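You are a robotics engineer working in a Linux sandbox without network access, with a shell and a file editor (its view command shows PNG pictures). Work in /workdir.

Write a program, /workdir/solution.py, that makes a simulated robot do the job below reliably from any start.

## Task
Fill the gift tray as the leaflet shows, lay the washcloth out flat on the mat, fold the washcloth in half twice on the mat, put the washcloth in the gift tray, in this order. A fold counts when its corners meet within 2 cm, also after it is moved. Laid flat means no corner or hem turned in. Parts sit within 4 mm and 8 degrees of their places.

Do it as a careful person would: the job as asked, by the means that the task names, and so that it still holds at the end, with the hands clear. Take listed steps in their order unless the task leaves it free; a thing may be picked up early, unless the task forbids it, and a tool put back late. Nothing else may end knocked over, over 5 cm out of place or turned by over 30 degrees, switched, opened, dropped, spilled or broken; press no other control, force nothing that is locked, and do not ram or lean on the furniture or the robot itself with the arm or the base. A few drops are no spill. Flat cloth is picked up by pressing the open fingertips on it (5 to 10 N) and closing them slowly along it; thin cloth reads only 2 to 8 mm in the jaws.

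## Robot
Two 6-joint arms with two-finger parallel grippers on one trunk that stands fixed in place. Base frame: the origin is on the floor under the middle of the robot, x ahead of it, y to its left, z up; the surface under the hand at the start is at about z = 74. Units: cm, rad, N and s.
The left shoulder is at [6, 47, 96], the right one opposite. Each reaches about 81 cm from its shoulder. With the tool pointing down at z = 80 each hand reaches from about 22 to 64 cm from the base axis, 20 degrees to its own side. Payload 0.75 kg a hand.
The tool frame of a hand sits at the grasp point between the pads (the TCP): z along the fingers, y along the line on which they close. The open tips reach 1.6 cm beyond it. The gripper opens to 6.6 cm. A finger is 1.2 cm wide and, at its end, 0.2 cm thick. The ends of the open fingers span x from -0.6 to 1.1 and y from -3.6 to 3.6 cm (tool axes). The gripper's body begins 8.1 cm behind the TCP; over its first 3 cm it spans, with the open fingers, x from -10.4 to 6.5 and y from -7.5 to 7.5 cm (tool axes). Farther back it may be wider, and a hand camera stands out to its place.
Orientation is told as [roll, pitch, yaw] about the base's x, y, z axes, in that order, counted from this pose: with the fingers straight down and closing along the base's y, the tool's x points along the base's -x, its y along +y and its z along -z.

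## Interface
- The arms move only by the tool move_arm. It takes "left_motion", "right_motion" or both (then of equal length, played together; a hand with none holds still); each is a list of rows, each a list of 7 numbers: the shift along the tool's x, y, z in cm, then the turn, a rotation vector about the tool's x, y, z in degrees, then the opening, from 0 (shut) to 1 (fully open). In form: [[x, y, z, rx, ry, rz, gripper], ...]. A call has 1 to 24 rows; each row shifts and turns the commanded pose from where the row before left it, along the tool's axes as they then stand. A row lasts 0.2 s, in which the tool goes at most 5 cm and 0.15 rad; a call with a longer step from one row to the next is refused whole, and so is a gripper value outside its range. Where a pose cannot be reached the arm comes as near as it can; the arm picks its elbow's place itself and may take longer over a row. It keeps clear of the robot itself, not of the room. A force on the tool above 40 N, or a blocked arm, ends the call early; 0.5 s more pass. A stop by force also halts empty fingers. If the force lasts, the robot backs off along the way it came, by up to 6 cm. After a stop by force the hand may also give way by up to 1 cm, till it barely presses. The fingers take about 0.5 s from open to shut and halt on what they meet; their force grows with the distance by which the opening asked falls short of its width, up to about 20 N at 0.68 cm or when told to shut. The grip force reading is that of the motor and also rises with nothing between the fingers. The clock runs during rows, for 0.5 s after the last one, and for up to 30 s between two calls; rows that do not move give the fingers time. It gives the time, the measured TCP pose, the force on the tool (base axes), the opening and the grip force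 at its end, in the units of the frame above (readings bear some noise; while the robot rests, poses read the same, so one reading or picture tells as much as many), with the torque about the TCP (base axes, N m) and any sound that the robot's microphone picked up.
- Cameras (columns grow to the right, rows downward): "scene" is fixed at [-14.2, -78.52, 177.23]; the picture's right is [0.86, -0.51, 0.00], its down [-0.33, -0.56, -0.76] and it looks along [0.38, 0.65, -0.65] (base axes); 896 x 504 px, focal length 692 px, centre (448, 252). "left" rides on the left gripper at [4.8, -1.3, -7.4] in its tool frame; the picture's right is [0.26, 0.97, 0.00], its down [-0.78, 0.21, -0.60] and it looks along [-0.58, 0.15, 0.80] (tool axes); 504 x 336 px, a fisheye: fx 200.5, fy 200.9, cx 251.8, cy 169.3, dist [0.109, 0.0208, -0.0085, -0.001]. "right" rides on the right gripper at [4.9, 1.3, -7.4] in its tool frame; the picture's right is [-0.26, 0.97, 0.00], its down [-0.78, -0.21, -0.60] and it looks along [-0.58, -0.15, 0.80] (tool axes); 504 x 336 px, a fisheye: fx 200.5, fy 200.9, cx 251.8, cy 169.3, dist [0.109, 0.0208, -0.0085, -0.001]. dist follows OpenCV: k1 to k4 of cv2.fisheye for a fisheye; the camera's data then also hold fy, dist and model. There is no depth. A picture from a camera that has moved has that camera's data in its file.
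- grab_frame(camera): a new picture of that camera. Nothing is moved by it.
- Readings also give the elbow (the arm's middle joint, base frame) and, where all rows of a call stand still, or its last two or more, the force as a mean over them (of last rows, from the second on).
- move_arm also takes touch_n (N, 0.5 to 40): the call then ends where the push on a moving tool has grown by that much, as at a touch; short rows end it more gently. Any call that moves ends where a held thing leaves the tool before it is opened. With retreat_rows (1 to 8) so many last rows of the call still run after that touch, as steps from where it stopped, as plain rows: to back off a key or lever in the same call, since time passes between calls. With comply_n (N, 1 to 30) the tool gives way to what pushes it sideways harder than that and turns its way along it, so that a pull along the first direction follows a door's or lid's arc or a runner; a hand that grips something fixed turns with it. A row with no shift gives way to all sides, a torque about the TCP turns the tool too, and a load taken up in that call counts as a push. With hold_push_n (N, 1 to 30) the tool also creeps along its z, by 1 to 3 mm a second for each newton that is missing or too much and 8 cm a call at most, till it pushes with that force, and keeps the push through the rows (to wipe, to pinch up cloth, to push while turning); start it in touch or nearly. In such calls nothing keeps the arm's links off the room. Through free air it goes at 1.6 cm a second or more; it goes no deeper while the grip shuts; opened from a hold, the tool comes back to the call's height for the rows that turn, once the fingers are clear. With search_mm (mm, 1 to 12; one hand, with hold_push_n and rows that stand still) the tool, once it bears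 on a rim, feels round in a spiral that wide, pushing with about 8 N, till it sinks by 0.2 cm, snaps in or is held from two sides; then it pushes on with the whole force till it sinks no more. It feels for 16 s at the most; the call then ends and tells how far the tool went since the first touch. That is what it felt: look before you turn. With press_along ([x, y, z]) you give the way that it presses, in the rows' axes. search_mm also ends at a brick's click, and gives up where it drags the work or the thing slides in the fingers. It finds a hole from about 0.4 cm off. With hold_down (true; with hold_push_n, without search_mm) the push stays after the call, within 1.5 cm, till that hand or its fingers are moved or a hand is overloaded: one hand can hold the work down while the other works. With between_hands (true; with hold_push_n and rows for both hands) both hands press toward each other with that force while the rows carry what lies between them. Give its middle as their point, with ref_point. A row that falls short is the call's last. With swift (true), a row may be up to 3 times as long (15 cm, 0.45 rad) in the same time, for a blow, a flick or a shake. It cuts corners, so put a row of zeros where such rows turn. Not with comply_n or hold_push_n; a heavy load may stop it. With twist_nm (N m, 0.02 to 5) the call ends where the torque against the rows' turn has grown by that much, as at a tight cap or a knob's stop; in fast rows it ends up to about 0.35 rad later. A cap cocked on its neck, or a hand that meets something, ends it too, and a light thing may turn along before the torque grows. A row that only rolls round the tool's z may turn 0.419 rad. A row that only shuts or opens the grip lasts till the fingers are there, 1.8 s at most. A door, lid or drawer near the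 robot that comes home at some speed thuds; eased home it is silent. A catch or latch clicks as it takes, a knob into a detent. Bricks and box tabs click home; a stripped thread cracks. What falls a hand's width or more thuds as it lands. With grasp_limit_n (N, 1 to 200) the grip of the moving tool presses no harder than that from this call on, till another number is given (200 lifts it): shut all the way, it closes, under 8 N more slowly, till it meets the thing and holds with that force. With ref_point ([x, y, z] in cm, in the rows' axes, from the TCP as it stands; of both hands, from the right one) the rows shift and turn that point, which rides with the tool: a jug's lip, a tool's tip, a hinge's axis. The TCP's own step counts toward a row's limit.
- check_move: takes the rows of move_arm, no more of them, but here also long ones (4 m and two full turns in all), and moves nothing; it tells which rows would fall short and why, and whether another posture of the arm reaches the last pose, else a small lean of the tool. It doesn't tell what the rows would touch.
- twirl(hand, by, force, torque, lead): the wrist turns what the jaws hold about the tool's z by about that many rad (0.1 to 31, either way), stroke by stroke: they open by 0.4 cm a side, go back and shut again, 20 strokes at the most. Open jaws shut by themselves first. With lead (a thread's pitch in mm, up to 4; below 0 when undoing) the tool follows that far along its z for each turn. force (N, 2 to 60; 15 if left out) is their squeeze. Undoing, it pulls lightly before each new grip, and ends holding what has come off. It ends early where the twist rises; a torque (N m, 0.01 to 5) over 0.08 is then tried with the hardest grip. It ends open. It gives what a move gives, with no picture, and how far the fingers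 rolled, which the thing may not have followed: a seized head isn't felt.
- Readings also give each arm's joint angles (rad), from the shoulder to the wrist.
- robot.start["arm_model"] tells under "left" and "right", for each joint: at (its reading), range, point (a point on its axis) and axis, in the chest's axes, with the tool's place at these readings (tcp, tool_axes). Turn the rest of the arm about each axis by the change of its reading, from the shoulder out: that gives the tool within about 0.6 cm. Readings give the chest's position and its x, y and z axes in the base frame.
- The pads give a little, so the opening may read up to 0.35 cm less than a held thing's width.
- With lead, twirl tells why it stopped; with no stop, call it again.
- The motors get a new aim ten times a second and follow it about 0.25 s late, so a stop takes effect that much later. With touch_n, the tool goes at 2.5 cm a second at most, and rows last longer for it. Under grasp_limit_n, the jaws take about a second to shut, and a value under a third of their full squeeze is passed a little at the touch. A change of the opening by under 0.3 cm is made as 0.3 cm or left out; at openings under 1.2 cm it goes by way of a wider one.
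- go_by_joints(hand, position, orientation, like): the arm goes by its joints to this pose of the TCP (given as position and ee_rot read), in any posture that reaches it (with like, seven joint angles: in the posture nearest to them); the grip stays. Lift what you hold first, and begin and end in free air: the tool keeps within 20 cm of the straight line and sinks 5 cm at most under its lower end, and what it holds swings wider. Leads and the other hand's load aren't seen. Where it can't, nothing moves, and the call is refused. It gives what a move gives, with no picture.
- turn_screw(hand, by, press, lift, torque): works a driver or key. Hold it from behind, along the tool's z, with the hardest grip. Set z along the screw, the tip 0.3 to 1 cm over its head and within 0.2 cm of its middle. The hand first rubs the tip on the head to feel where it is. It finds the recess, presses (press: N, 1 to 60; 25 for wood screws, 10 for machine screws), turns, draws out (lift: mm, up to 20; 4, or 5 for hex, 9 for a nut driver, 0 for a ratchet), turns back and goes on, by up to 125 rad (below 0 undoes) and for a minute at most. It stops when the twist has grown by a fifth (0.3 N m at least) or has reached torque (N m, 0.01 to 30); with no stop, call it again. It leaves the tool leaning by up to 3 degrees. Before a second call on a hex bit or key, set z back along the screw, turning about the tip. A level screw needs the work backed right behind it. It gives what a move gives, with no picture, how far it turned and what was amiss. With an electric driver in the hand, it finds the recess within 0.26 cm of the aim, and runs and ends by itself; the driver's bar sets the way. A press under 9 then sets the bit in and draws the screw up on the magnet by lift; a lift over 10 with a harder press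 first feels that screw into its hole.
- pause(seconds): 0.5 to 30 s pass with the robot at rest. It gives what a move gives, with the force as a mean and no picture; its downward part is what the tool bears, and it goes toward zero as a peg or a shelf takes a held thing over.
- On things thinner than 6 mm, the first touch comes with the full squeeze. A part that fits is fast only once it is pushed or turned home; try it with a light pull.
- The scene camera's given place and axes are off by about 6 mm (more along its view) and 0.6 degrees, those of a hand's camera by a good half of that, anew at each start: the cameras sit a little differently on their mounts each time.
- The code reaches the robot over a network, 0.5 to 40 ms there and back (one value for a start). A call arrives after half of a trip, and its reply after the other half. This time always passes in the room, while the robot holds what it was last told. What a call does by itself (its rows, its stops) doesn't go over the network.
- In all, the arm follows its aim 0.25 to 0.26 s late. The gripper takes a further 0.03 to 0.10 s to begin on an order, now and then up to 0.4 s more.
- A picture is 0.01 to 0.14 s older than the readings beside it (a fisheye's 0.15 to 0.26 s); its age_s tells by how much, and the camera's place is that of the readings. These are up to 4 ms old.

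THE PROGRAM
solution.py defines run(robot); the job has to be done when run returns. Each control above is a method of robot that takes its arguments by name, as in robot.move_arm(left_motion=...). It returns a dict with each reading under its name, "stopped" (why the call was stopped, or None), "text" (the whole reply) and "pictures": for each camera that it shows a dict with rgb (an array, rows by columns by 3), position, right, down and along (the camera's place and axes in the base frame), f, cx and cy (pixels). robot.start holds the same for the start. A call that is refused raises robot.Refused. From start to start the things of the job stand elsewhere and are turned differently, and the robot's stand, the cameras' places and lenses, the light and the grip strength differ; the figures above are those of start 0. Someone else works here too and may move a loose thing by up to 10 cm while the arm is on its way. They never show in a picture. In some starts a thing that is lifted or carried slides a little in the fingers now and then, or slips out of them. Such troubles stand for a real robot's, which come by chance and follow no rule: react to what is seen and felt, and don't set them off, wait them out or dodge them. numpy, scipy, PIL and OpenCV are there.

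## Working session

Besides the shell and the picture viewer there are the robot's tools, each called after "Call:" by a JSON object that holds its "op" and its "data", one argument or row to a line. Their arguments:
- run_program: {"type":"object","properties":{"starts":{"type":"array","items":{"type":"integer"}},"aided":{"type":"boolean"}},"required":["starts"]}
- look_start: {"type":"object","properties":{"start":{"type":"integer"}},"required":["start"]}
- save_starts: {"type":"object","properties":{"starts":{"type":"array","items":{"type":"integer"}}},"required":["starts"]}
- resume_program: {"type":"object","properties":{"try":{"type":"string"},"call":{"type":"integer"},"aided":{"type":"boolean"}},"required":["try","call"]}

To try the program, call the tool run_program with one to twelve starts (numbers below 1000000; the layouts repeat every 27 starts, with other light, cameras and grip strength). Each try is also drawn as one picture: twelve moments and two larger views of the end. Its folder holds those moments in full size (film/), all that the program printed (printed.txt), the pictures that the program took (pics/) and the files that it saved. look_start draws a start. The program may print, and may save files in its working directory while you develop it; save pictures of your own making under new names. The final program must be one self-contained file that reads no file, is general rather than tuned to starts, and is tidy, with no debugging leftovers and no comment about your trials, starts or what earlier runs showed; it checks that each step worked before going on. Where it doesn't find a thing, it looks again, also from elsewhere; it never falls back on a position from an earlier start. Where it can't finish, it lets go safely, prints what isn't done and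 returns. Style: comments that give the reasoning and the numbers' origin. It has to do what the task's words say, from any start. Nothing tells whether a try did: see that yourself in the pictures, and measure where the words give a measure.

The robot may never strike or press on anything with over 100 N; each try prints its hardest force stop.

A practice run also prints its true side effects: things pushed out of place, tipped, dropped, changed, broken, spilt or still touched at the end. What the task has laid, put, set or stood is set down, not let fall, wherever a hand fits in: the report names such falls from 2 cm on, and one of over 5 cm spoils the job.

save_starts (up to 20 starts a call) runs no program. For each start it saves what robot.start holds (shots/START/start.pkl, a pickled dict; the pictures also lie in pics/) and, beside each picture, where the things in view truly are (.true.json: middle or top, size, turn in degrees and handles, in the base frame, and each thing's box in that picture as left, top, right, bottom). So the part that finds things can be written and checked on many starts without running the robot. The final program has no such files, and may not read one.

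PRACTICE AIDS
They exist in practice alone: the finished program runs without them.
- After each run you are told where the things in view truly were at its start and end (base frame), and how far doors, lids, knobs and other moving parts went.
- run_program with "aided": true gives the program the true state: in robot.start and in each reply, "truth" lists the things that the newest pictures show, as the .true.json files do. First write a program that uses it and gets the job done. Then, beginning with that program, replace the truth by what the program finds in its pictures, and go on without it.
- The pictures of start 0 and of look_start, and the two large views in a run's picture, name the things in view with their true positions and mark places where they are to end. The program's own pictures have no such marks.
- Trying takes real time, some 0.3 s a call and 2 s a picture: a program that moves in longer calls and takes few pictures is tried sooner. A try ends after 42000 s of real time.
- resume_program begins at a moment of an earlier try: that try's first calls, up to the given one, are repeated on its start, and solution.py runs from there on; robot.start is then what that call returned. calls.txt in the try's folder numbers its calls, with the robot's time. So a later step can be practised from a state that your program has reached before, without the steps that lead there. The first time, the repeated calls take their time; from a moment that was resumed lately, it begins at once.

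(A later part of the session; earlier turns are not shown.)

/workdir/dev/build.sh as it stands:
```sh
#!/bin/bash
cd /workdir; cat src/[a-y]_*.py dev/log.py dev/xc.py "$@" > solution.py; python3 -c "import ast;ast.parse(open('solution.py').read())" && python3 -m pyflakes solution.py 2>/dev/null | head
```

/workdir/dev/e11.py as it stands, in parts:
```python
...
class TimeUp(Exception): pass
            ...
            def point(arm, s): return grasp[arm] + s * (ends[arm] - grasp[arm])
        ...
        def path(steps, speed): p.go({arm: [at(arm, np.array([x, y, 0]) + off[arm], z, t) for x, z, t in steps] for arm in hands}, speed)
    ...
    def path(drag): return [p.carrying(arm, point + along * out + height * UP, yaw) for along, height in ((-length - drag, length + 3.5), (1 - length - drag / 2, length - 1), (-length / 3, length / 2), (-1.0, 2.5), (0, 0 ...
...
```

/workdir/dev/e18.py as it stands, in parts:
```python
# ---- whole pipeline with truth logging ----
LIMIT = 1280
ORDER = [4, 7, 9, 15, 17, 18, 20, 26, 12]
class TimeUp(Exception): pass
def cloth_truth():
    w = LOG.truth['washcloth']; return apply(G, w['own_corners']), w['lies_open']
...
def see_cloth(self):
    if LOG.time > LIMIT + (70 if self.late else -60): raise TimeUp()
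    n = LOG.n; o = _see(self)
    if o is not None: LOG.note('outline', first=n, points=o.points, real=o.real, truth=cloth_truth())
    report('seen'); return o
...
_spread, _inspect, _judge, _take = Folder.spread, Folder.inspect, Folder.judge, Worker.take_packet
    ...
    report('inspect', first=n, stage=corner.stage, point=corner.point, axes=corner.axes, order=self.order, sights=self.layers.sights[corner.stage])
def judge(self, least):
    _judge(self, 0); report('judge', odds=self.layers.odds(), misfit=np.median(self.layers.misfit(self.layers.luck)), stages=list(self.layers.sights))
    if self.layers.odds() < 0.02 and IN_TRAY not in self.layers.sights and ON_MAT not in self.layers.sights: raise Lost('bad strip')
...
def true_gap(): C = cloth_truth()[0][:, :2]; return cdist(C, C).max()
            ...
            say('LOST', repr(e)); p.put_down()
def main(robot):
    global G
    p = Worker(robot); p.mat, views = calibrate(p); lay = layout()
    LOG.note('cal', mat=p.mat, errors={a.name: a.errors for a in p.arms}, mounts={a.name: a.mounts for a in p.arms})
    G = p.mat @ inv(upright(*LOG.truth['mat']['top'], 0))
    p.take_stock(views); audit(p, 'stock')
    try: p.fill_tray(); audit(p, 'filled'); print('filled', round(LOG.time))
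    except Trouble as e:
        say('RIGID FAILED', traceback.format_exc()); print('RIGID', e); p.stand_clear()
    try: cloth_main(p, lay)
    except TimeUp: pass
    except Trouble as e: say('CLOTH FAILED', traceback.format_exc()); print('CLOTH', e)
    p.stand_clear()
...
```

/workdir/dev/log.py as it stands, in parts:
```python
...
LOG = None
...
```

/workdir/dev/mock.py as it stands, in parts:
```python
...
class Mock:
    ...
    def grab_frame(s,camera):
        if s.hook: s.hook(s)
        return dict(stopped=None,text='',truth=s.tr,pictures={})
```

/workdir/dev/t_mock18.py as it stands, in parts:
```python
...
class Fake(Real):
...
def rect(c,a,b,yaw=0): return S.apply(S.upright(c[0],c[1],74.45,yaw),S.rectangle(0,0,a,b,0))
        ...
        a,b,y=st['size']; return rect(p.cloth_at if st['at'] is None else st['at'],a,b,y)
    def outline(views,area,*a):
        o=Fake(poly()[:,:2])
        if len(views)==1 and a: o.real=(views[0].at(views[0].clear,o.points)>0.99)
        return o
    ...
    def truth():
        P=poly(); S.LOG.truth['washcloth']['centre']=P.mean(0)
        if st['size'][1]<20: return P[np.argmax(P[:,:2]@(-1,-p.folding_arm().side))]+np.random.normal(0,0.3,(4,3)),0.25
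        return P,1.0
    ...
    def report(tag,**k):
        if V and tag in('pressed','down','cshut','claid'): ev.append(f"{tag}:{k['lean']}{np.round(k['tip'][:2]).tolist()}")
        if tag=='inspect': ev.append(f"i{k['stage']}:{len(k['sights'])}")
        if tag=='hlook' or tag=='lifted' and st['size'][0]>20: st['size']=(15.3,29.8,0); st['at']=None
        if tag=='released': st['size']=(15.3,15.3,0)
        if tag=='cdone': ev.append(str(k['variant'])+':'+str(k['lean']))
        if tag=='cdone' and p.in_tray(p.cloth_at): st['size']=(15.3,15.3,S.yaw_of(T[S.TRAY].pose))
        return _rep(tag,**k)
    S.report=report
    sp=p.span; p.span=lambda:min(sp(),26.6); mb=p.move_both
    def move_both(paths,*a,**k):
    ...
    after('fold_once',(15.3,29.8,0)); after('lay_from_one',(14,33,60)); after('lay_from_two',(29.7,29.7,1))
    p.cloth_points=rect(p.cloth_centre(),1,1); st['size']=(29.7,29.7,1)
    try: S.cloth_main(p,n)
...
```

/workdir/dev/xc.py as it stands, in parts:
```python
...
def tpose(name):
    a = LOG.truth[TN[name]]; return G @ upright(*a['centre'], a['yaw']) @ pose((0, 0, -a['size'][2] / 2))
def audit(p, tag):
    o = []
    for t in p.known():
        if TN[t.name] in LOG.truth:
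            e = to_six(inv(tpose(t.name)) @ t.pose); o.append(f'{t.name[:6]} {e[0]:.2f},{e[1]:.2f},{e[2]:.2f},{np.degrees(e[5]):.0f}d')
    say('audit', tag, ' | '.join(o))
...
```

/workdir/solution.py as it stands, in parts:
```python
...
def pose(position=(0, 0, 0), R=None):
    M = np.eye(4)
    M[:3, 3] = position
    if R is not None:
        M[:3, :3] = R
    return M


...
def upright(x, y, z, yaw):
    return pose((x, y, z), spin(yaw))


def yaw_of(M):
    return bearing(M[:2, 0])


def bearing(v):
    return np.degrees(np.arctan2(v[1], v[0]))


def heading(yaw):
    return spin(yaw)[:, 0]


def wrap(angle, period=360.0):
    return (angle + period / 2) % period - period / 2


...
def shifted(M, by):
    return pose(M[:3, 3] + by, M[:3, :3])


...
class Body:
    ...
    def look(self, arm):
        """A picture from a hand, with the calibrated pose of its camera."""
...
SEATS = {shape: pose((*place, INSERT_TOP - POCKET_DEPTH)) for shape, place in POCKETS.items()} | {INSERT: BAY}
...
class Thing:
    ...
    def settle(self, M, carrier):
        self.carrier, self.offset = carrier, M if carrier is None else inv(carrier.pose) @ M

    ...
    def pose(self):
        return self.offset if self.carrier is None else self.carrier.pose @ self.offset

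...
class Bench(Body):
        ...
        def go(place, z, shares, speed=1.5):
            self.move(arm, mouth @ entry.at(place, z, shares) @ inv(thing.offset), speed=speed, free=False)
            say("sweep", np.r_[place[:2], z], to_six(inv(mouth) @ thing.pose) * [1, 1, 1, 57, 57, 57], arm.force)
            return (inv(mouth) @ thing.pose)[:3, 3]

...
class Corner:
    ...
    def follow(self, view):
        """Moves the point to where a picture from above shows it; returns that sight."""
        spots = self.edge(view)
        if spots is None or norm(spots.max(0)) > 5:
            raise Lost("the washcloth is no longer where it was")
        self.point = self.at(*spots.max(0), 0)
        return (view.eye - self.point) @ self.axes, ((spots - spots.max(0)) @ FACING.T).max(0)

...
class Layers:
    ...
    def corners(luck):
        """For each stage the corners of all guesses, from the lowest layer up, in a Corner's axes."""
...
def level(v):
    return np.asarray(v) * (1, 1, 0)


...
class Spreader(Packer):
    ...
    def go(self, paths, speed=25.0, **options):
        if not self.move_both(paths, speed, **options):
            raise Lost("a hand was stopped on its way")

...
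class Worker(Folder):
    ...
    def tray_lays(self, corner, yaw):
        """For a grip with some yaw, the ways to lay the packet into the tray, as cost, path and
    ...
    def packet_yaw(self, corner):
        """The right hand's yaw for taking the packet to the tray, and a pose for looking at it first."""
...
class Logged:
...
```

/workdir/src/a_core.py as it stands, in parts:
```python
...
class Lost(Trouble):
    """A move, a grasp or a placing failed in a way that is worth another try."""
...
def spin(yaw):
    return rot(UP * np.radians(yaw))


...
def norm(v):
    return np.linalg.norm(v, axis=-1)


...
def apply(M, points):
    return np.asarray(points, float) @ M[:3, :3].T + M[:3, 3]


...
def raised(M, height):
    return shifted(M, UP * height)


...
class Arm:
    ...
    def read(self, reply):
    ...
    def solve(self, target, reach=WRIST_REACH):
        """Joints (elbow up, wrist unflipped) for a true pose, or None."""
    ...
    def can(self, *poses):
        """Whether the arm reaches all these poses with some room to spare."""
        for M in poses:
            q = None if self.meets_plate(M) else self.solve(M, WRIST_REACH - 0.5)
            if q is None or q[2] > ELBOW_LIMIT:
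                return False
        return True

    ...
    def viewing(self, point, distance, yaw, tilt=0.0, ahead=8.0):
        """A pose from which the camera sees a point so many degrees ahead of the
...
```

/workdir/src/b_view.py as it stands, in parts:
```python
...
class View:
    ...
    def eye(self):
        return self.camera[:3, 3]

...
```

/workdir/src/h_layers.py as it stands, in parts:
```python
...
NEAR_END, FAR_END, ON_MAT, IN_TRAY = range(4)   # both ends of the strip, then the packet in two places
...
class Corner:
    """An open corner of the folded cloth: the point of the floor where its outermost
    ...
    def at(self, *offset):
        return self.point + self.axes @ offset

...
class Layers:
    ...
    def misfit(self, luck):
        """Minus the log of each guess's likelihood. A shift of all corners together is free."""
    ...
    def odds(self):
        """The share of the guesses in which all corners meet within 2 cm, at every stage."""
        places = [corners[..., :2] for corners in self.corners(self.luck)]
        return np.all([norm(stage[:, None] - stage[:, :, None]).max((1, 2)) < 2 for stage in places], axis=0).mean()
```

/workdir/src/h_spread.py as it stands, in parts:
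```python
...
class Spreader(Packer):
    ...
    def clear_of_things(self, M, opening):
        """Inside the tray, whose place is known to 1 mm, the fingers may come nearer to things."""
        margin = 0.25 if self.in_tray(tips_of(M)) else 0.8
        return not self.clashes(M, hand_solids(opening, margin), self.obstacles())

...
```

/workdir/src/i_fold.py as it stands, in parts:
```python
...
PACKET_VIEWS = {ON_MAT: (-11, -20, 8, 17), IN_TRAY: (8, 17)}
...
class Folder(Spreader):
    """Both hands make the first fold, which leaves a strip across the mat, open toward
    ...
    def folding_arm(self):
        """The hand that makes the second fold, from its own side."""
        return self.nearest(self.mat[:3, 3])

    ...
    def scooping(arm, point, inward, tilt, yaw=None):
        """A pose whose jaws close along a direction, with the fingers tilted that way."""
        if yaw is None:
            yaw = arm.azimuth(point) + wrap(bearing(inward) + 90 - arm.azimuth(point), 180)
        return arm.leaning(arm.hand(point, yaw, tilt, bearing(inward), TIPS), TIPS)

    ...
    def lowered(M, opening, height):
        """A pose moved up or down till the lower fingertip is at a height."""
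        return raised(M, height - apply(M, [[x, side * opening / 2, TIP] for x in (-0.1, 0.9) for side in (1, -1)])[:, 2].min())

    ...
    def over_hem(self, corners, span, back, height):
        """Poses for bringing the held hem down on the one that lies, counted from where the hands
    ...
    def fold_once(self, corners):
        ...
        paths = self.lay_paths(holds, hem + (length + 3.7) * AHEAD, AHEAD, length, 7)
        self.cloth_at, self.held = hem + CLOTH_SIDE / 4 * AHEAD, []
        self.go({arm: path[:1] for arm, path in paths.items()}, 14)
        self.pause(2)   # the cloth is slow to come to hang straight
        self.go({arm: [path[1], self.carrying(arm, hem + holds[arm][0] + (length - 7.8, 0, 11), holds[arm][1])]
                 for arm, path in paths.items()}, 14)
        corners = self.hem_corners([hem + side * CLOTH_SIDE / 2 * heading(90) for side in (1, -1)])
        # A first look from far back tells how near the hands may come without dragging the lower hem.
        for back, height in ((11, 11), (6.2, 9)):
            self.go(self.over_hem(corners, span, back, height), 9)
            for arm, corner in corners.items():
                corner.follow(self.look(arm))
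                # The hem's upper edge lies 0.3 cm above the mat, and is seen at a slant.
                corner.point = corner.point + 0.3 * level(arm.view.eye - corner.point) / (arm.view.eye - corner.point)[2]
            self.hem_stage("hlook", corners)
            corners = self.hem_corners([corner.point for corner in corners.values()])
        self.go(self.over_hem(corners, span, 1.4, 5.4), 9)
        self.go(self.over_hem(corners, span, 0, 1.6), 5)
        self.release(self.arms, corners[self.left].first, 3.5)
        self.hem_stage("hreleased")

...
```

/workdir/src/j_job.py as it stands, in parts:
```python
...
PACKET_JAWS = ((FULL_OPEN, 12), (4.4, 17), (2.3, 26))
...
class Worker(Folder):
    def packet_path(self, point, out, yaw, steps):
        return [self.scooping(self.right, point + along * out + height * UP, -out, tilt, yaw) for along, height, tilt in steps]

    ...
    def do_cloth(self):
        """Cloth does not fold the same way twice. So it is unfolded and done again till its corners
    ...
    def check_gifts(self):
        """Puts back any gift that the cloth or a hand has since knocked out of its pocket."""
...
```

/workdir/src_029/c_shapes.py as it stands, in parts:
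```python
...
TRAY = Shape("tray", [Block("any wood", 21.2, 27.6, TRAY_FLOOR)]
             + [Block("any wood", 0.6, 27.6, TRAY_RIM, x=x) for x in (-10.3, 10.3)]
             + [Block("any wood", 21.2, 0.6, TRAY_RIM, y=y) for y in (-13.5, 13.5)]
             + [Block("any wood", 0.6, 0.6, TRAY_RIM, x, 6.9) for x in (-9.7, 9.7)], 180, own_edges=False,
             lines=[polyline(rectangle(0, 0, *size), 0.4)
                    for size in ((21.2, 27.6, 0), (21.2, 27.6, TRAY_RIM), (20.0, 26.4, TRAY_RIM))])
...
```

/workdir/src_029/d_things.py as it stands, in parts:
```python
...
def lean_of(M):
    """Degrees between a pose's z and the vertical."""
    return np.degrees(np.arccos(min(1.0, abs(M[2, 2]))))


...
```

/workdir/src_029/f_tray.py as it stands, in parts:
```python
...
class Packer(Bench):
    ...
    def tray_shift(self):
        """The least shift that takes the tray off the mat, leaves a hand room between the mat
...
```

```bash
cd /workdir; python3 dev/t_e18.py 029 | cut -c1-200 | tail -75
```

```text
409 0 real w1.59 1.22 l27 t  57 2.91->3.40 | ( 0.51, 0.18) ( 1.23, 0.96) (-2.03, 0.47) d (-0.37, 0.37) ( 0.19,-1.38) (-0.24, 0.79) 
409 0 NQ00 w1.44 1.18 l27 t   2 1.73->1.48 | ( 0.38,-0.32) ( 0.67, 1.26) (-1.19, 0.27) d ( 0.19,-0.03) (-0.45, 0.12) ( 0.23,-0.33) 
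409 1 DP00 w0.89 0.00 l26 t   4 1.48->1.58 | ( 0.57,-0.35) ( 0.22, 1.39) (-0.96,-0.07) d ( 0.20, 0.12) ( 0.04,-0.42) ( 0.08, 0.57) UNDONE
409 2 FQ11 w1.18 1.07 l27 t -17 1.58->2.16 | ( 0.77,-0.23) ( 0.26, 0.97) (-0.88, 0.50) d ( 0.47,-0.00) ( 0.59, 0.16) (-0.22, 0.16) 
409 3 CP11 w1.18 1.11 l26 t   9 2.16->2.47 | ( 1.24,-0.23) ( 0.85, 1.13) (-1.10, 0.65) d ( 0.04,-0.60) ( 0.06,-0.45) (-0.08, 0.22) 
409 4 NP00 w1.29 1.07 l26 t   8 2.47->1.75 | ( 1.28,-0.83) ( 0.91, 0.68) (-1.18, 0.87) d ( 0.18,-0.12) (-0.75, 0.31) ( 1.17,-0.92) 
409 5 DQ00 w1.00 0.96 l28 t -10 1.75->2.56 | ( 1.47,-0.95) ( 0.16, 0.99) (-0.01,-0.05) d ( 0.56,-0.62) (-0.26,-1.09) ( 0.34, 1.00) 
409 6 FP11 w1.07 1.00 l27 t  -7 2.56->2.60 | ( 2.02,-1.57) (-0.10,-0.10) ( 0.34, 0.96) d ( 0.25, 0.48) ( 0.28, 0.23) (-0.62, 0.67) 
409 7 CQ10 w0.89 0.00 l28 t   3 2.60->3.13 | ( 2.28,-1.09) ( 0.18, 0.13) (-0.28, 1.63) d (-0.18,-0.04) ( 0.23,-0.29) (-0.09, 0.40) UNDONE
412 0 DQ01 w1.03 0.91 l26 t  -6 1.62->2.06 | ( 0.73,-0.56) ( 0.66, 0.83) (-0.83, 0.66) d ( 0.26,-0.60) (-0.18,-0.66) ( 0.31, 0.48) 
412 1 FP01 w1.61 1.20 l25 t   9 2.06->2.62 | ( 0.99,-1.17) ( 0.48, 0.17) (-0.53, 1.13) d ( 0.40,-0.24) ( 0.32,-0.38) (-0.17,-0.03) 
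412 2 real w1.42 1.23 l26 t 177 2.62->2.79 | ( 1.39,-1.41) ( 0.80,-0.21) (-0.69, 1.10) d (-0.13, 2.46) ( 0.62,-0.34) (-0.03, 0.77) 
414 0 real w1.25 1.03 l27 t -28 3.89->3.30 | ( 0.17, 1.40) ( 1.12, 3.72) ( 0.22,-0.75) d (-0.46, 0.73) ( 0.29,-0.74) (-0.50, 0.53) 
414 0 FP00 w1.22 0.95 l26 t -10 1.80->1.92 | ( 0.49,-0.41) ( 1.03, 1.48) ( 0.04,-0.65) d (-0.18, 1.67) ( 0.03,-0.50) (-0.09, 1.35) 
414 1 CQ01 w1.25 1.10 l27 t  18 1.92->5.40 | ( 0.31, 1.26) ( 1.06, 0.98) (-0.06, 0.70) d ( 4.43,-2.69) (-0.14,-0.91) ( 2.55,-0.92) 
414 0 NP10 w1.41 1.14 l26 t -11 1.80->1.99 | ( 0.60, 0.06) ( 1.13, 0.72) ( 0.44,-1.36) d ( 0.44,-0.37) ( 0.26,-0.50) (-0.86, 0.19) 
414 1 DQ10 w1.06 0.99 l22 t  -1 1.99->2.61 | ( 1.04,-0.31) ( 1.40, 0.22) (-0.42,-1.18) d ( 0.07,-0.17) (-0.10,-0.00) ( 1.24,-0.35) 
414 2 FQ00 w1.25 1.06 l26 t  10 2.61->3.24 | ( 1.10,-0.48) ( 1.30, 0.22) ( 0.81,-1.52) d ( 0.47, 0.11) ( 0.28,-0.58) (-0.20,-0.51) 
417 0 NQ01 w1.29 1.17 l27 t  11 1.46->0.92 | ( 0.32,-0.49) ( 0.99, 0.43) (-0.76, 0.33) d ( 0.24, 0.20) (-0.51,-0.00) ( 0.42, 0.08) 
417 1 DP00 w1.02 0.96 l26 t -10 0.92->1.72 | ( 0.56,-0.29) ( 0.48, 0.43) (-0.34, 0.41) d ( 0.25, 0.01) ( 0.63,-0.71) (-0.13, 0.28) 
417 2 FQ10 w1.26 1.17 l27 t  -8 1.72->1.79 | ( 0.81,-0.28) ( 1.11,-0.28) (-0.46, 0.69) d ( 0.18,-0.17) ( 0.14, 0.07) (-0.13,-0.48) 
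417 3 CP11 w1.35 1.14 l26 t   5 1.79->1.77 | ( 0.98,-0.45) ( 1.25,-0.21) (-0.59, 0.21) d ( 0.27,-0.16) (-0.04, 0.20) ( 0.08,-0.15) 
420 0 CP00 w1.44 1.26 l26 t   2 1.71->2.13 | ( 0.42,-0.69) ( 1.49, 0.25) (-0.66, 0.33) d ( 0.38,-0.81) ( 0.01,-0.44) ( 0.21, 0.22) 
420 1 NQ01 w1.15 1.04 l23 t   5 2.13->2.38 | ( 0.81,-1.50) ( 1.50,-0.19) (-0.45, 0.55) d ( 0.17, 2.42) (-0.10, 0.18) (-0.05, 1.25) 
420 2 DP11 w1.07 1.00 l29 t -16 2.38->3.62 | ( 0.98, 0.92) ( 1.40,-0.01) (-0.51, 1.80) d ( 1.70,-0.07) (-0.13, 0.28) ( 1.32,-0.05) 
420 3 real w1.63 1.48 l30 t -57 3.62->2.25 | ( 2.68, 0.86) ( 1.27, 0.26) ( 0.81, 1.75) d (-1.55,-1.52) ( 0.44,-0.29) (-1.05,-0.58) 
420 0 FQ11 w1.26 1.18 l27 t   2 1.79->2.22 | ( 0.61,-0.59) ( 1.30, 0.21) ( 0.66,-0.59) d ( 0.18,-0.02) ( 0.30,-0.44) (-0.07,-0.32) 
420 1 CQ00 w1.41 1.22 l27 t  -5 2.22->2.12 | ( 0.79,-0.61) ( 1.60,-0.23) ( 0.58,-0.91) d (-0.16, 0.16) ( 0.25,-0.34) (-0.22, 0.03) 
420 2 NP01 w1.15 1.11 l28 t  19 2.12->2.51 | ( 0.63,-0.46) ( 1.84,-0.57) ( 0.36,-0.88) d ( 0.48,-0.04) (-0.85, 0.42) ( 0.96, 0.38) 
420 3 DQ10 w1.04 0.93 l29 t -27 2.51->2.50 | ( 1.11,-0.50) ( 0.99,-0.15) ( 1.32,-0.50) d ( 0.29, 1.11) ( 0.10,-0.63) (-0.10, 1.02) 
420 4 FP10 w1.41 1.22 l27 t  -2 2.50->2.41 | ( 1.40, 0.61) ( 1.09,-0.78) ( 1.22, 0.52) d ( 0.05,-0.25) ( 0.15,-0.04) (-0.19, 0.10) 
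420 5 CP00 w1.52 1.29 l26 t  16 2.41->2.16 | ( 1.45, 0.37) ( 1.24,-0.82) ( 1.03, 0.62) d (-0.17,-0.80) (-0.06, 0.09) (-0.18,-0.59) 
420 6 NQ00 w1.33 1.18 l25 t   9 2.16->3.11 | ( 1.29,-0.43) ( 1.18,-0.73) ( 0.85, 0.03) d ( 1.01, 0.23) (-0.17, 0.14) ( 0.51,-0.37) 
422 0 NQ11 w1.26 1.15 l33 t   1 1.75->2.13 | ( 0.38, 0.15) ( 1.50, 0.89) ( 0.32,-0.97) d ( 0.09, 0.11) (-0.07, 0.68) ( 0.04, 0.00) 
422 1 DP11 w0.71 0.00 l33 t   0 2.13->2.90 | ( 0.47, 0.25) ( 1.44, 1.57) ( 0.36,-0.97) d ( 0.12,-0.19) ( 0.05,-0.40) (-1.08,-0.72) UNDONE
422 2 real w1.22 1.13 l35 t 142 2.90->1.82 | ( 0.60, 0.07) ( 1.48, 1.17) (-0.72,-1.69) d ( 0.89,-0.01) (-0.27, 0.02) ( 0.99, 0.84) 
422 0 real w1.22 1.09 l31 t 154 2.15->3.19 | ( 0.55,-0.55) ( 1.30, 0.02) ( 1.06,-0.56) d ( 0.49, 0.36) (-0.58,-0.05) ( 1.10,-0.31) 
425 0 real w1.27 1.08 l27 t -43 13.65->13.45 | ( 1.18, 1.06) ( 2.50,12.21) (-6.48,-4.19) d (-1.54,-1.02) ( 2.32,-0.98) (-0.37, 0.20) 
431 0 CP10 w1.22 1.15 l26 t  -3 2.33->1.80 | ( 0.90, 0.09) ( 0.13, 2.00) ( 0.58,-1.16) d (-0.46, 1.34) ( 0.30,-0.38) (-0.17, 0.88) 
431 1 NQ10 w1.15 0.91 l27 t -11 1.80->2.35 | ( 0.44, 1.42) ( 0.43, 1.62) ( 0.41,-0.28) d (-0.69, 0.88) ( 0.36, 0.22) (-0.74, 0.56) 
431 2 DP00 w1.08 0.98 l23 t   5 2.35->2.06 | (-0.25, 2.31) ( 0.79, 1.84) (-0.33, 0.28) d ( 1.26,-0.94) (-0.89,-0.44) ( 1.27,-0.14) 
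431 3 FQ01 w1.15 1.08 l27 t   5 2.06->3.42 | ( 1.01, 1.36) (-0.11, 1.40) ( 0.94, 0.14) d (-0.72, 1.86) (-0.09, 0.09) (-0.30, 0.85) 
431 4 real w1.30 1.25 l27 t -59 3.42->2.90 | ( 0.29, 3.23) (-0.20, 1.49) ( 0.64, 0.99) d ( 0.07,-0.37) ( 0.09, 0.48) ( 0.66,-0.88) 
431 0 CQ11 w1.15 1.10 l27 t  -4 1.35->2.83 | ( 0.94,-0.96) ( 1.18, 0.45) ( 0.07,-0.40) d ( 0.86,-0.64) ( 0.25,-0.68) ( 0.53,-0.44) 
431 1 NP11 w1.15 1.01 l26 t  -1 2.83->2.70 | ( 1.80,-1.60) ( 1.44,-0.23) ( 0.60,-0.84) d ( 0.04, 0.04) (-0.18, 0.61) (-0.17,-0.42) 
431 2 DQ01 w0.91 0.00 l26 t   1 2.70->2.12 | ( 1.83,-1.56) ( 1.26, 0.38) ( 0.43,-1.25) d (-0.59, 0.51) (-0.07,-0.22) ( 0.04, 0.41) UNDONE
431 3 FP01 w1.13 1.01 l26 t   7 2.12->2.98 | ( 1.25,-1.05) ( 1.19, 0.16) ( 0.46,-0.85) d ( 0.07,-0.94) ( 0.01,-0.25) ( 0.19,-0.40) 
431 4 CP10 w1.22 1.01 l26 t  -3 2.98->3.55 | ( 1.31,-1.99) ( 1.20,-0.09) ( 0.66,-1.25) d ( 0.62,-0.20) ( 0.02,-0.24) ( 0.22,-0.05) 
431 0 NQ11 w1.15 1.08 l27 t   0 1.32->1.61 | ( 0.18, 0.21) ( 1.28, 0.30) ( 0.32,-0.88) d ( 0.19, 0.21) ( 0.02,-0.31) ( 0.45, 0.58) 
431 1 DP00 w0.74 0.00 l28 t  -4 1.61->2.78 | ( 0.37, 0.43) ( 1.30,-0.01) ( 0.77,-0.30) d (-2.55,-2.15) ( 0.03,-0.11) (-0.08, 0.75) UNDONE
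431 2 FQ01 w1.18 1.15 l28 t   6 2.78->1.68 | (-2.18,-1.72) ( 1.33,-0.12) ( 0.69, 0.45) d ( 1.47, 2.10) ( 0.28,-0.34) (-0.43,-0.89) 
431 3 CQ11 w1.15 1.10 l28 t  -7 1.68->1.92 | (-0.71, 0.38) ( 1.61,-0.45) ( 0.26,-0.44) d (-0.32, 0.48) ( 0.14, 0.20) (-0.00, 0.03) 
431 4 NP11 w1.37 1.15 l27 t   3 1.92->1.75 | (-1.03, 0.86) ( 1.75,-0.25) ( 0.26,-0.42) d ( 0.04, 0.15) (-0.25, 0.29) ( 0.15, 0.35) 
431 5 DQ00 w0.98 0.89 l28 t  -3 1.75->1.90 | (-1.00, 1.01) ( 1.50, 0.04) ( 0.41,-0.06) d (-0.01, 0.35) ( 0.36,-0.37) (-0.08, 0.57) 
431 6 FP01 w1.08 1.01 l26 t  -1 1.90->2.95 | (-1.01, 1.37) ( 1.87,-0.34) ( 0.33, 0.50) d (-0.04, 0.80) ( 0.10, 0.03) (-0.61, 0.62) 
431 7 CP10 w1.03 0.94 l26 t  -2 2.95->2.30 | (-1.05, 2.16) ( 1.97,-0.30) (-0.28, 1.12) d ( 0.26,-0.68) ( 0.01, 0.06) ( 0.03,-0.35) 
```

```bash
cd /workdir; python3 - <<'E'
s=open('dev/e18.py').read()
head=s[:s.index("def judge(self, least):")]
head=head.replace("LIMIT = 1280","LIMIT = 1400").replace("ORDER = [4, 7, 9, 15, 17, 18, 20, 26, 12]","ORDER = [0, 1, 2, 5, 8, 10, 13, 19, 24]").replace("(70 if self.late else -60)","(90 if self.late else -110)")
tail='''def true_gap(order=None):
    C = cloth_truth()[0][:, :2]
    return cdist(C, C).max() if order is None else max(norm(C[order[0]] - C[order[3]]), norm(C[order[1]] - C[order[2]]))
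def judge(self, strictness):
    _judge(self, 0); stages = list(self.layers.sights)
    report('judge', odds=self.layers.odds(), misfit=np.median(self.layers.misfit(self.layers.luck)), stages=stages, base=self.layers.base, variant=self.variant)
    if max(stages) < ON_MAT and true_gap(self.order) > 2.6: raise Lost('bad strip')
    if max(stages) == ON_MAT and true_gap() > 2.8: raise Lost('bad packet')
Folder.spread, Folder.inspect, Folder.judge = spread, inspect, judge
PACKET_VIEWS[IN_TRAY] = (8, 17, -11, -20)
PATIENCE = (900, 1400, 1750, 9000), PATIENCE[1]
VARIANTS = dict(N=(np.array([-2.4, -2.25]), np.array([3.4, 4.2]), 15), F=(np.array([-3.8, -2.25]), np.array([2.4, 3.6]), 10))
_put = Worker.put_in_tray
def put_in_tray(self):
    global PACKET_GRIP, PACKET_MIDDLE, PACKET_TURN
    self.variant = 'NF'[(self.index + self.count) % 2]; self.count += 1
    PACKET_GRIP, PACKET_MIDDLE, PACKET_TURN = VARIANTS[self.variant]
    way, out = _put(self); LOG.grab_frame(camera='scene'); report('placed', way=way, out=out, tray=self.things[TRAY].pose, true_tray=tpose('tray')); return way, out
Worker.put_in_tray = put_in_tray
def cloth_main(p, lay):
    p.index = ORDER.index(lay) if lay in ORDER else lay; p.count = 0; p.chance = np.random.default_rng(lay)
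    p.do_cloth(); report('DONE'); print('done', round(LOG.time))
    p.check_gifts(); audit(p, 'checked')
    while LOG.time < LIMIT - 200:
        p.late = False; p.cloth_points = p.cloth_at[None]; p.do_cloth(); report('DONE')
'''
main=s[s.index("def main(robot):"):]
open('dev/e19.py','w').write(head+tail+main)
m=open('dev/t_mock18.py').read()
m=m.replace("def outline(views,area,*a):","def outline(views,area,*a,**k):").replace("S.report=report\n","S.report=report; S.true_gap=lambda *a:1.0\n")
open('dev/t_mock19.py','w').write(m)
E
dev/build.sh dev/e19.py; (V=1 LIMIT=700 timeout 560 python3 dev/t_mock19.py 0 1 2 5 8 > /tmp/m1.txt 2>&1 &  V=1 LIMIT=700 timeout 560 python3 dev/t_mock19.py 10 13 19 24 > /tmp/m2.txt 2>&1; wait); cat /tmp/m1.txt /tmp/m2.txt | cut -c1-900
```

```text
0 mat 39,9 pressed:5[28, 18] once i1:3 i0:3 pressed:11[35, 20] down:6[35, -5] i2:5 cshut:26[31, -5] claid:25[32, -22] CLASHr[ 32. -21.  77.] N:12 i3:5 one two pressed:5[28, 18] once i1:3 i0:3 pressed:11[36, 20] down:6[35, -5] i2:5 cshut:26[31, -4] claid:25[33, -22] CLASHr[ 34. -22.  77.] F:12 i3:5 one two pressed:5[28, 18] once i1:3 i0:3 pressed:11[35, 20] down:6[35, -5] i2:5 cshut:26[31, -5] claid:25[32, -22] CLASHr[ 32. -21.  77.] N:12 i3:5 t 575 cpu 21 []
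1 mat 44,-6 pressed:5[29, -16] once i1:3 i0:3 pressed:11[36, -20] down:8[35, 5] i2:5 cshut:26[31, 4] claid:25[42, -40] CLASHr[ 42. -39.  77.] F:12 i3:5 one two pressed:5[29, -16] once i1:3 i0:3 pressed:11[36, -20] down:8[35, 5] i2:5 cshut:26[31, 5] claid:25[43, -40] CLASHr[ 44. -39.  77.] N:12 i3:5 one two pressed:5[29, -16] once i1:3 i0:3 pressed:11[36, -20] down:8[35, 5] i2:5 cshut:26[31, 4] claid:25[42, -40] CLASHr[ 42. -39.  77.] F:12 i3:5 t 599 cpu 21 []
2 mat 39,-1 pressed:5[29, -13] once i1:3 i0:3 pressed:11[36, -16] down:16[35, 9] i2:5 cshut:27[31, 8] claid:25[46, -51] CLASHr[ 47. -51.  77.] N:12 i3:5 one two pressed:5[29, -13] once i1:3 i0:3 pressed:11[36, -16] down:16[35, 9] i2:5 cshut:26[31, 7] claid:25[46, -49] CLASHr[ 47. -50.  77.] F:12 i3:5 one two pressed:5[29, -13] once i1:3 i0:3 pressed:11[36, -16] down:16[35, 9] i2:5 cshut:27[31, 8] claid:25[46, -51] CLASHr[ 47. -51.  77.] N:12 i3:5 t 643 cpu 22 []
5 mat 39,-1 pressed:5[29, -13] once i1:3 i0:3 pressed:11[36, -16] down:16[35, 9] i2:5 cshut:26[31, 7] claid:25[51, -42] CLASHr[ 52. -42.  77.] F:12 i3:5 one two pressed:5[29, -13] once i1:3 i0:3 pressed:11[36, -16] down:16[35, 9] i2:5 cshut:26[31, 8] claid:25[51, -43] CLASHr[ 52. -44.  77.] N:12 i3:5 one two pressed:5[29, -13] once i1:3 i0:3 pressed:11[36, -16] down:16[35, 9] i2:5 cshut:26[31, 7] claid:25[51, -42] CLASHr[ 52. -42.  77.] F:12 i3:5 t 623 cpu 19 []
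8 mat 39,-11 pressed:5[29, -21] once i1:3 i0:3 pressed:11[36, -22] down:2[35, 3] i2:5 cshut:26[31, 3] claid:25[47, -60] CLASHr[ 46. -61.  77.] N:12 i3:5 CLASHr[ 48. -61.  76.] one two pressed:5[29, -21] once i1:3 i0:3 pressed:11[36, -22] down:2[35, 3] i2:5 cshut:26[31, 1] claid:25[48, -59] CLASHr[ 48. -60.  77.] F:12 i3:5 CLASHr[ 48. -61.  76.] one two pressed:5[29, -21] once i1:3 i0:3 pressed:11[36, -22] down:2[35, 3] i2:5 cshut:26[31, 3] claid:25[47, -60] CLASHr[ 46. -61.  77.] N:12 i3:5 t 626 cpu 20 []
10 mat 39,-6 pressed:5[29, -16] once i1:3 i0:3 pressed:11[36, -20] down:8[35, 5] i2:5 cshut:26[31, 4] claid:25[45, -54] CLASHr[ 46. -54.  77.] F:12 i3:5 one two pressed:5[29, -16] once i1:3 i0:3 pressed:11[36, -20] down:8[35, 5] i2:5 cshut:26[31, 5] claid:25[45, -55] CLASHr[ 45. -56.  77.] N:12 i3:5 one two pressed:5[29, -16] once i1:3 i0:3 pressed:11[36, -20] down:8[35, 5] i2:5 cshut:26[31, 4] claid:25[45, -54] CLASHr[ 46. -54.  77.] F:12 i3:5 t 607 cpu 21 []
13 mat 44,4 pressed:5[29, 13] once i1:3 i0:3 pressed:11[36, 19] down:8[35, -6] i2:5 one two pressed:5[29, 13] once i1:3 i0:3 pressed:11[35, 19] down:8[35, -6] i2:5 cshut:26[31, -5] claid:25[50, -39] CLASHr[ 50. -40.  77.] F:12 i3:4 one two pressed:5[29, 13] once i1:3 i0:3 pressed:11[36, 19] down:8[35, -6] i2:5 one two pressed:5[29, 13] once i1:3 i0:3 pressed:11[36, 19] down:8[35, -6] i2:5 cshut:26[31, -5] claid:25[50, -39] CLASHr[ 50. -40.  77.] F:12 i3:4 t 686 cpu 24 ["LOST Lost('the washcloth cannot be carried to the tray')"]
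19 mat 39,-21 pressed:5[29, -31] two pressed:5[29, -31] two pressed:5[29, -31] two pressed:5[29, -31] two pressed:5[29, -31] two pressed:5[29, -31] two pressed:5[29, -31] two pressed:5[29, -31] two pressed:5[29, -31] two pressed:5[29, -31] two pressed:5[29, -31] two pressed:5[29, -31] t 605 cpu 19 ["LOST Lost('the washcloth is no longer where it was')"]
24 mat 49,9 pressed:5[32, 18] once i1:3 i0:3 pressed:11[40, 20] down:14[40, -5] i2:5 cshut:26[36, -5] claid:21[54, -33] CLASHr[ 55. -33.  77.] N:12 i3:4 one two pressed:5[32, 18] once i1:3 i0:3 pressed:11[40, 20] down:14[40, -5] i2:5 cshut:26[36, -4] claid:25[52, -42] CLASHr[ 51. -42.  77.] F:12 i3:5 one two pressed:5[32, 18] once i1:3 i0:3 pressed:11[40, 20] down:14[40, -5] i2:5 cshut:26[36, -5] claid:21[54, -33] CLASHr[ 55. -33.  77.] N:12 i3:4 t 577 cpu 19 []
```

```bash
cd /workdir; cat > /tmp/dbg.py <<'E'
import sys,re
src=open('/workdir/dev/t_mock19.py').read()
src=src.replace("    p.cloth_points=rect(","""    _e=S.Corner.edge
    def edge(c,view):
        r=_e(c,view); o=outline([view],0,1); sp=((o.points-c.point)@c.axes)[:,:2]; own=S.norm(sp-sp[sp.sum(1).argmax()])<3
        print('edge',view.arm.name if hasattr(view,'arm') else '',c.point.round(1),view.eye.round(1),None if r is None else r.max(0).round(1),o.real[own].mean().round(2),sp[own].max(0).round(1)); return r
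    S.Corner.edge=edge
    p.cloth_points=rect(""")
exec(src)
E
LIMIT=150 python3 /tmp/dbg.py 19 | head -12 | cut -c1-200; LIMIT=150 python3 /tmp/dbg.py 2 | head -8| cut -c1-200
```

```text
edge left [27.6 -3.8 74.2] [27.  -1.  94.7] [0. 0.] 1.0 [0. 0.]
edge right [ 28.1 -33.5  74.2] [ 27.9 -35.4  95.1] [-0.  0.] 1.0 [-0.  0.]
edge left [28.4 -4.2 74.2] [39.2  0.3 91.9] None 0.94 [0.2 0.1]
19 mat 39,-21 two t 58 cpu 2 ["LOST Lost('the washcloth is no longer where it was')"]
edge left [27.6 14.6 74.2] [27.2 16.5 95.2] [ 0. -0.] 1.0 [ 0. -0.]
edge right [ 28.1 -15.1  74.2] [ 27.9 -17.   95.2] [-0.  0.] 1.0 [-0.  0.]
edge left [28.4 11.8 74.2] [40.8 13.7 94.2] [0.2 0.1] 1.0 [0.2 0.1]
edge right [ 28.4 -17.8  74.2] [ 38.9 -19.6  94.2] [0.2 0. ] 1.0 [0.2 0. ]
edge left [28.4 11.9 74.2] [35.9 14.  92.2] [ 0.2 -0. ] 1.0 [ 0.2 -0. ]
edge right [ 28.3 -17.9  74.2] [ 34.1 -19.3  92.2] [ 0.2 -0. ] 1.0 [ 0.2 -0. ]
edge left [28.2 11.9 74.2] [28.2 11.9 92.2] [0. 0.] 1.0 [0. 0.]
edge left [28.2 11.9 74.2] [44.2 11.9 88.2] [0. 0.] 1.0 [0. 0.]
```

```bash
cd /workdir; python3 - <<'E'
def sub(path, old, new):
    s=open(path).read(); assert s.count(old)==1, (path, old, s.count(old)); open(path,'w').write(s.replace(old,new))
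sub('src/i_fold.py','''        for back, height in ((11, 11), (6.2, 9)):
            self.go(self.over_hem(corners, span, back, height), 9)
            for arm, corner in corners.items():
                corner.follow(self.look(arm))
                # The hem's upper edge lies 0.3 cm above the mat, and is seen at a slant.
                corner.point = corner.point + 0.3 * level(arm.view.eye - corner.point) / (arm.view.eye - corner.point)[2]
''','''        for back, height, needed in ((11, 11, False), (6.2, 9, True)):
            self.go(self.over_hem(corners, span, back, height), 9)
            for arm, corner in corners.items():
                view = self.look(arm)
                if needed or corner.edge(view) is not None:
                    corner.follow(view)
                    # The hem's upper edge lies 0.3 cm above the mat, and is seen at a slant.
                    corner.point = corner.point + 0.3 * level(view.eye - corner.point) / (view.eye - corner.point)[2]
''')
E
dev/build.sh dev/e19.py
cat > dev/t_lays.py <<'E'
"""Which tray lays are possible, for all layouts, with the packet turned a little"""
import sys,os; sys.path.insert(0,'/workdir/dev'); sys.path.insert(0,'/workdir'); os.chdir('/tmp')
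import solution as S, numpy as np
from mock import Mock
for n in [int(a) for a in sys.argv[1:]] or range(27):
    m=Mock(S,n); S.LOG=S.Logged(m); S.G=np.eye(4); p=S.Worker(S.LOG); p.mat=S.upright(*S.LOG.truth['mat']['top'],0)
    T=p.things; T[S.TRAY].settle(S.tpose('tray'),None); 'card rest' in S.LOG.truth and T[S.REST].settle(S.tpose('card rest'),None)
    sh=p.tray_shift(); T[S.TRAY].settle(S.shifted(T[S.TRAY].pose,sh),None); T[S.INSERT].settle(T[S.TRAY].pose@S.BAY,T[S.TRAY])
    for g in S.GIFTS+(S.CARD,): T[g].settle(T[S.INSERT].pose@S.SEATS[g],T[S.INSERT])
    side=p.folding_arm().side; x,y=p.mat[:2,3]; hem=np.array([max(28.4,x-16.2),np.clip(6.5*side,y-2,y+2),74.2]); way=-side*S.heading(90)
    out=[]
    for v in 'NF':
        S.PACKET_GRIP,S.PACKET_MIDDLE,S.PACKET_TURN=S.VARIANTS[v]
        c=S.Corner(2,hem+13.3*way,way,-S.AHEAD); o=[]
        for yaw in 180+np.array([90,-90]):
            o.append(' '.join(f"{l[0]:.1f}/{S.wrap(S.bearing(l[-1])-S.yaw_of(T[S.TRAY].pose)):.0f}" for l in p.tray_lays(c,yaw)))
        try: yaw=p.packet_yaw(c)[0]
        except S.Lost: yaw='NONE'
        out.append(f'{v} {yaw}: '+' | '.join(o))
    print(n,T[S.TRAY].pose[:2,3].round(),round(S.yaw_of(T[S.TRAY].pose)),side,*out,sep='  ',flush=True)
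E
python3 dev/t_lays.py; sed -n '/def tray_shift/,/return/p' src/f_tray.py
```

```text
0  [ 38. -27.]  -111  1  N -270.0: 1.1/-165 | 0.8/-165  F -270.0: 0.7/-170 | 0.4/-170 1.7/-80
1  [ 42. -43.]  -88  -1  N -270.0: 0.9/-15 3.5/165 | 2.9/165  F -270.0: 0.7/-10 | 2.8/170
2  [ 43. -43.]  2  -1  N -270.0: 0.7/-15 0.2/-105 | 0.7/-15  F -270.0: 0.9/-10 0.2/-100 | 1.0/-10
3  [ 40. -40.]  -154  -1  N -270.0: 2.5/165 | 2.5/165 0.8/-105  F -270.0: 2.7/170 | 2.7/170 0.6/-100
4  [ 48. -33.]  -150  1  N -270.0: 1.6/-165 | 1.4/-165 0.1/-75  F -270.0: 2.3/10 1.8/-170 | 1.7/-170 0.1/-80
5  [ 45. -38.]  85  -1  N -270.0: 3.6/-15 2.2/165 0.7/-105 | 3.1/-15 0.9/-105  F -270.0: 3.6/-10 2.1/170 1.1/-100 | 3.1/-10 1.2/-100
6  [ 43. -42.]  23  -1  N -270.0: 1.9/-15 0.2/-105 | 1.8/-15  F -270.0: 2.1/-10 0.2/-100 | 2.0/-10
7  [ 44. -58.]  -1  -1  N -270.0: 2.3/-15 0.2/-105 | 2.2/-15  F -270.0: 2.5/-10 0.2/-100 | 2.4/-10
8  [ 47. -52.]  30  -1  N -270.0: 3.5/-15 2.3/165 0.2/-105 | 3.2/-15 0.7/-105  F -270.0: 3.6/-10 2.3/170 0.2/-100 | 3.3/-10 0.7/-100
9  [ 44. -53.]  150  -1  N -270.0: 2.3/165 3.1/-105 | 0.2/-15 2.6/165 2.7/-105  F -270.0: 2.3/170 3.1/-100 | 0.2/-10 2.6/170 2.7/-100
10  [ 45. -47.]  -21  -1  N -270.0: 0.3/-15 0.6/-105 | 0.5/-15 2.3/165  F -270.0: 0.3/-10 0.5/-100 | 0.5/-10 2.3/170
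11  [ 46. -52.]  18  -1  N -270.0: 2.8/-15 0.2/-105 | 2.6/-15 0.8/-105  F -270.0: 2.9/-10 0.2/-100 | 2.8/-10 0.7/-100
12  [ 47. -49.]  -123  -1  N -270.0: 0.6/-15 4.7/165 | 4.4/165 0.2/-105  F -270.0: 0.5/-10 4.7/170 | 4.3/170 0.2/-100
13  [ 47. -38.]  -20  1  N NONE: 1.1/-75 |   F -270.0: 4.5/10 0.8/-80 | 4.7/10
14  [ 41. -41.]  -9  -1  N -270.0: 0.3/-15 1.0/-105 | 0.5/-15 2.3/165  F -270.0: 0.3/-10 0.9/-100 | 0.5/-10
15  [ 44. -41.]  -67  -1  N -270.0: 0.2/-15 | 2.7/165  F -270.0: 0.2/-10 | 2.5/170
16  [ 47. -45.]  -110  -1  N -270.0: 0.6/-15 4.6/165 | 4.2/165 0.2/-105  F -270.0: 0.5/-10 4.6/170 | 4.2/170 0.2/-100
17  [ 45. -43.]  -50  -1  N -270.0: 0.2/-15 | 0.7/-15 2.1/165  F -270.0: 0.2/-10 | 0.7/-10 2.1/170
18  [ 47. -48.]  134  -1  N -270.0: 2.2/165 3.5/-105 | 0.9/-15 2.7/165 3.3/-105  F -270.0: 2.2/170 3.6/-100 | 0.6/-10 2.7/170 3.4/-100
19  [ 40. -57.]  -169  -1  N -270.0: 3.1/165 | 3.0/165 0.3/-105  F -270.0: 3.3/170 | 3.2/170 0.2/-100
20  [ 46. -45.]  112  -1  N -270.0: 2.2/165 2.6/-105 | 2.1/-15 2.5/-105  F -270.0: 2.2/170 2.8/-100 | 1.8/-10 2.7/-100
21  [ 45. -52.]  7  -1  N -270.0: 2.1/-15 0.2/-105 | 2.1/-15  F -270.0: 2.3/-10 0.2/-100 | 2.2/-10
22  [ 45. -48.]  171  -1  N -270.0: 2.5/165 3.0/-105 | 0.3/-15 2.6/165 2.5/-105  F -270.0: 2.8/170 2.9/-100 | 0.3/-10 2.9/170 2.4/-100
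23  [ 44. -29.]  121  1  N -270.0: 3.4/-165 2.0/-75 | 3.9/-165 1.8/-75  F -270.0: 3.2/-170 2.2/-80 | 2.1/10 2.1/-80
24  [ 52. -35.]  28  1  N -270.0: 0.3/-165 4.2/-75 | 3.6/15 4.7/-75  F -270.0: 4.2/10 0.3/-170 4.1/-80 | 4.0/10 0.7/-170 4.7/-80
25  [ 44. -51.]  -132  -1  N -270.0: 4.1/165 | 3.8/165 0.2/-105  F -270.0: 1.1/-10 4.1/170 | 3.8/170 0.2/-100
26  [ 47. -52.]  120  -1  N -270.0: 2.2/165 3.4/-105 | 1.4/-15 2.7/165 3.2/-105  F -270.0: 2.2/170 3.6/-100 | 1.1/-10 2.7/170 3.3/-100
    def tray_shift(self):
        """The least shift that takes the tray off the mat, leaves a hand room between the mat
        and the gifts, and brings all that is to be done in the tray within easy reach, but
        takes it no nearer to the leaflet behind the mat."""
        tray, arm = self.things[TRAY].pose, self.right
        outline = apply(tray, TRAY.edges(None)[::3, :3])
        work = apply(tray, [(-8.3, 10.2, 0), (8.3, 10.2, 0), (-5, -8, 0), (5, -8, 0)])

        def depth_behind_mat(points):
            return points[np.abs(points[:, 1] - self.mat[1, 3]) < 36, 0].max(initial=0)
```

```bash
cd /workdir; cat > /tmp/d2.py <<'E'
src=open('/workdir/dev/t_lays.py').read()
src=src.replace("        try: yaw=p.packet_yaw","""        for yaw in 180+np.array([90,-90]):
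            path=p.packet_path(c.at(*S.PACKET_GRIP-0.6,0),c.second,yaw,((0,-1,12),(0,-1,26))+S.PACKET_LIFT); ab=p.right.viewing(c.at(-1,-1,0),21,yaw,0,5)
            print(v,'yaw',yaw,'take',[int(p.right.can(M)) for M in path],ab is not None,[None if p.right.solve(M) is None else round(p.right.solve(M)[5],2) for M in [ab]+path])
            tray=T[S.TRAY].pose; centre,askew=S.apply(tray,S.CLOTH_PLACE),S.PACKET_TURN*np.linalg.det(c.axes)
            for turn in (0,180,-90,90):
                ch=S.yaw_of(tray)+turn-askew-S.bearing(c.second); w,ou=S.spin(ch)@c.first,S.spin(ch)@c.second; pt=centre+S.PACKET_MIDDLE@(w,ou)
                path=p.packet_path(pt,ou,yaw+ch,S.PACKET_LAY); steps=[(p.lowered(p.scooping(p.right,pt,-ou,t,yaw+ch),op,74.7),op) for op,t in S.PACKET_JAWS[::-1]]
                A=[(M,1.5) for M in path]+steps
                print('    turn',turn,'can',[int(p.right.can(M)) for M,_ in A],'clear',[int(p.clear_of_things(S.raised(M,0.4),o)) for M,o in A],'lean',[round(S.lean_of(M)) for M,_ in A],'roll',[None if p.right.solve(M) is None else float(round(p.right.solve(M)[5],1)) for M,_ in A[::3]])
        try: yaw=p.packet_yaw""")
exec(src)
E
python3 /tmp/d2.py 13 | sed 's/np.float64//g' | head -10| cut -c1-200;  python3 /tmp/d2.py 0 | sed 's/np.float64//g' | head -10| cut -c1-200
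```

```text
N yaw 270 take [1, 1, 0, 1, 1, 1] True [(2.61), (2.87), (-2.99), None, (2.91), (2.55), (2.47)]
    turn 0 can [1, 1, 1, 1, 1, 1, 1, 1] clear [1, 1, 1, 1, 1, 0, 1, 1] lean [5, 10, 20, 25, 25, 26, 17, 12] roll [-1.2, -1.3, -1.3]
    turn 180 can [1, 1, 1, 0, 0, 0, 1, 1] clear [1, 1, 1, 1, 1, 1, 1, 1] lean [5, 10, 20, 25, 25, 26, 17, 12] roll [1.7, None, 2.0]
    turn -90 can [1, 1, 1, 1, 1, 1, 1, 1] clear [1, 1, 1, 1, 1, 1, 1, 1] lean [5, 10, 20, 25, 25, 26, 17, 12] roll [0.3, -0.4, -0.3]
    turn 90 can [0, 1, 1, 1, 1, 1, 1, 1] clear [1, 1, 1, 1, 0, 0, 1, 0] lean [5, 10, 20, 25, 25, 26, 17, 12] roll [None, -2.3, -2.4]
N yaw 90 take [1, 1, 1, 1, 1, 1] True [(-0.51), (-0.27), (0.14), (0.01), (-0.23), (-0.58), (-0.66)]
    turn 0 can [1, 1, 1, 1, 1, 1, 1, 1] clear [1, 1, 1, 1, 1, 0, 1, 1] lean [5, 10, 20, 25, 25, 26, 17, 12] roll [1.9, 1.8, 1.8]
    turn 180 can [1, 1, 1, 0, 0, 0, 1, 1] clear [1, 1, 1, 1, 1, 1, 1, 1] lean [5, 10, 20, 25, 25, 26, 17, 12] roll [-1.4, None, -1.0]
    turn -90 can [1, 1, 1, 1, 1, 1, 1, 1] clear [1, 1, 1, 1, 1, 1, 1, 1] lean [5, 10, 20, 25, 25, 26, 17, 12] roll [-2.8, 2.7, 2.8]
    turn 90 can [1, 1, 1, 1, 1, 1, 1, 1] clear [1, 1, 1, 1, 0, 0, 0, 0] lean [5, 10, 20, 25, 25, 26, 17, 12] roll [0.1, 0.8, 0.7]
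N yaw 270 take [1, 0, 0, 1, 1, 1] True [(2.62), (2.87), None, None, (2.91), (2.56), (2.48)]
    turn 0 can [1, 1, 1, 1, 1, 1, 1, 1] clear [1, 1, 1, 1, 1, 0, 1, 1] lean [5, 10, 20, 25, 25, 26, 17, 12] roll [0.8, -0.3, -0.1]
    turn 180 can [1, 1, 1, 1, 1, 1, 1, 1] clear [1, 1, 1, 1, 1, 1, 1, 1] lean [5, 10, 20, 25, 25, 26, 17, 12] roll [-2.5, -2.0, -2.0]
    turn -90 can [1, 1, 1, 0, 0, 0, 0, 1] clear [1, 1, 1, 1, 1, 1, 1, 1] lean [5, 10, 20, 25, 25, 26, 17, 12] roll [2.1, -2.7, None]
    turn 90 can [1, 1, 1, 1, 1, 1, 1, 1] clear [1, 1, 1, 1, 0, 0, 1, 0] lean [5, 10, 20, 25, 25, 26, 17, 12] roll [-0.7, -1.1, -1.0]
N yaw 90 take [1, 1, 1, 1, 1, 1] True [(-0.5), (-0.27), (0.12), (0.0), (-0.24), (-0.58), (-0.65)]
    turn 0 can [1, 1, 0, 1, 1, 1, 0, 1] clear [1, 1, 1, 1, 1, 0, 1, 1] lean [5, 10, 20, 25, 25, 26, 17, 12] roll [-2.4, 2.8, None]
    turn 180 can [1, 1, 1, 1, 1, 1, 1, 1] clear [1, 1, 1, 1, 1, 1, 1, 1] lean [5, 10, 20, 25, 25, 26, 17, 12] roll [0.7, 1.1, 1.1]
    turn -90 can [1, 1, 1, 0, 0, 0, 1, 1] clear [1, 1, 1, 1, 1, 1, 1, 1] lean [5, 10, 20, 25, 25, 26, 17, 12] roll [-1.0, 0.4, 0.1]
    turn 90 can [1, 1, 1, 1, 1, 1, 1, 1] clear [1, 1, 1, 1, 0, 0, 0, 0] lean [5, 10, 20, 25, 25, 26, 17, 12] roll [2.5, 2.1, 2.1]
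```

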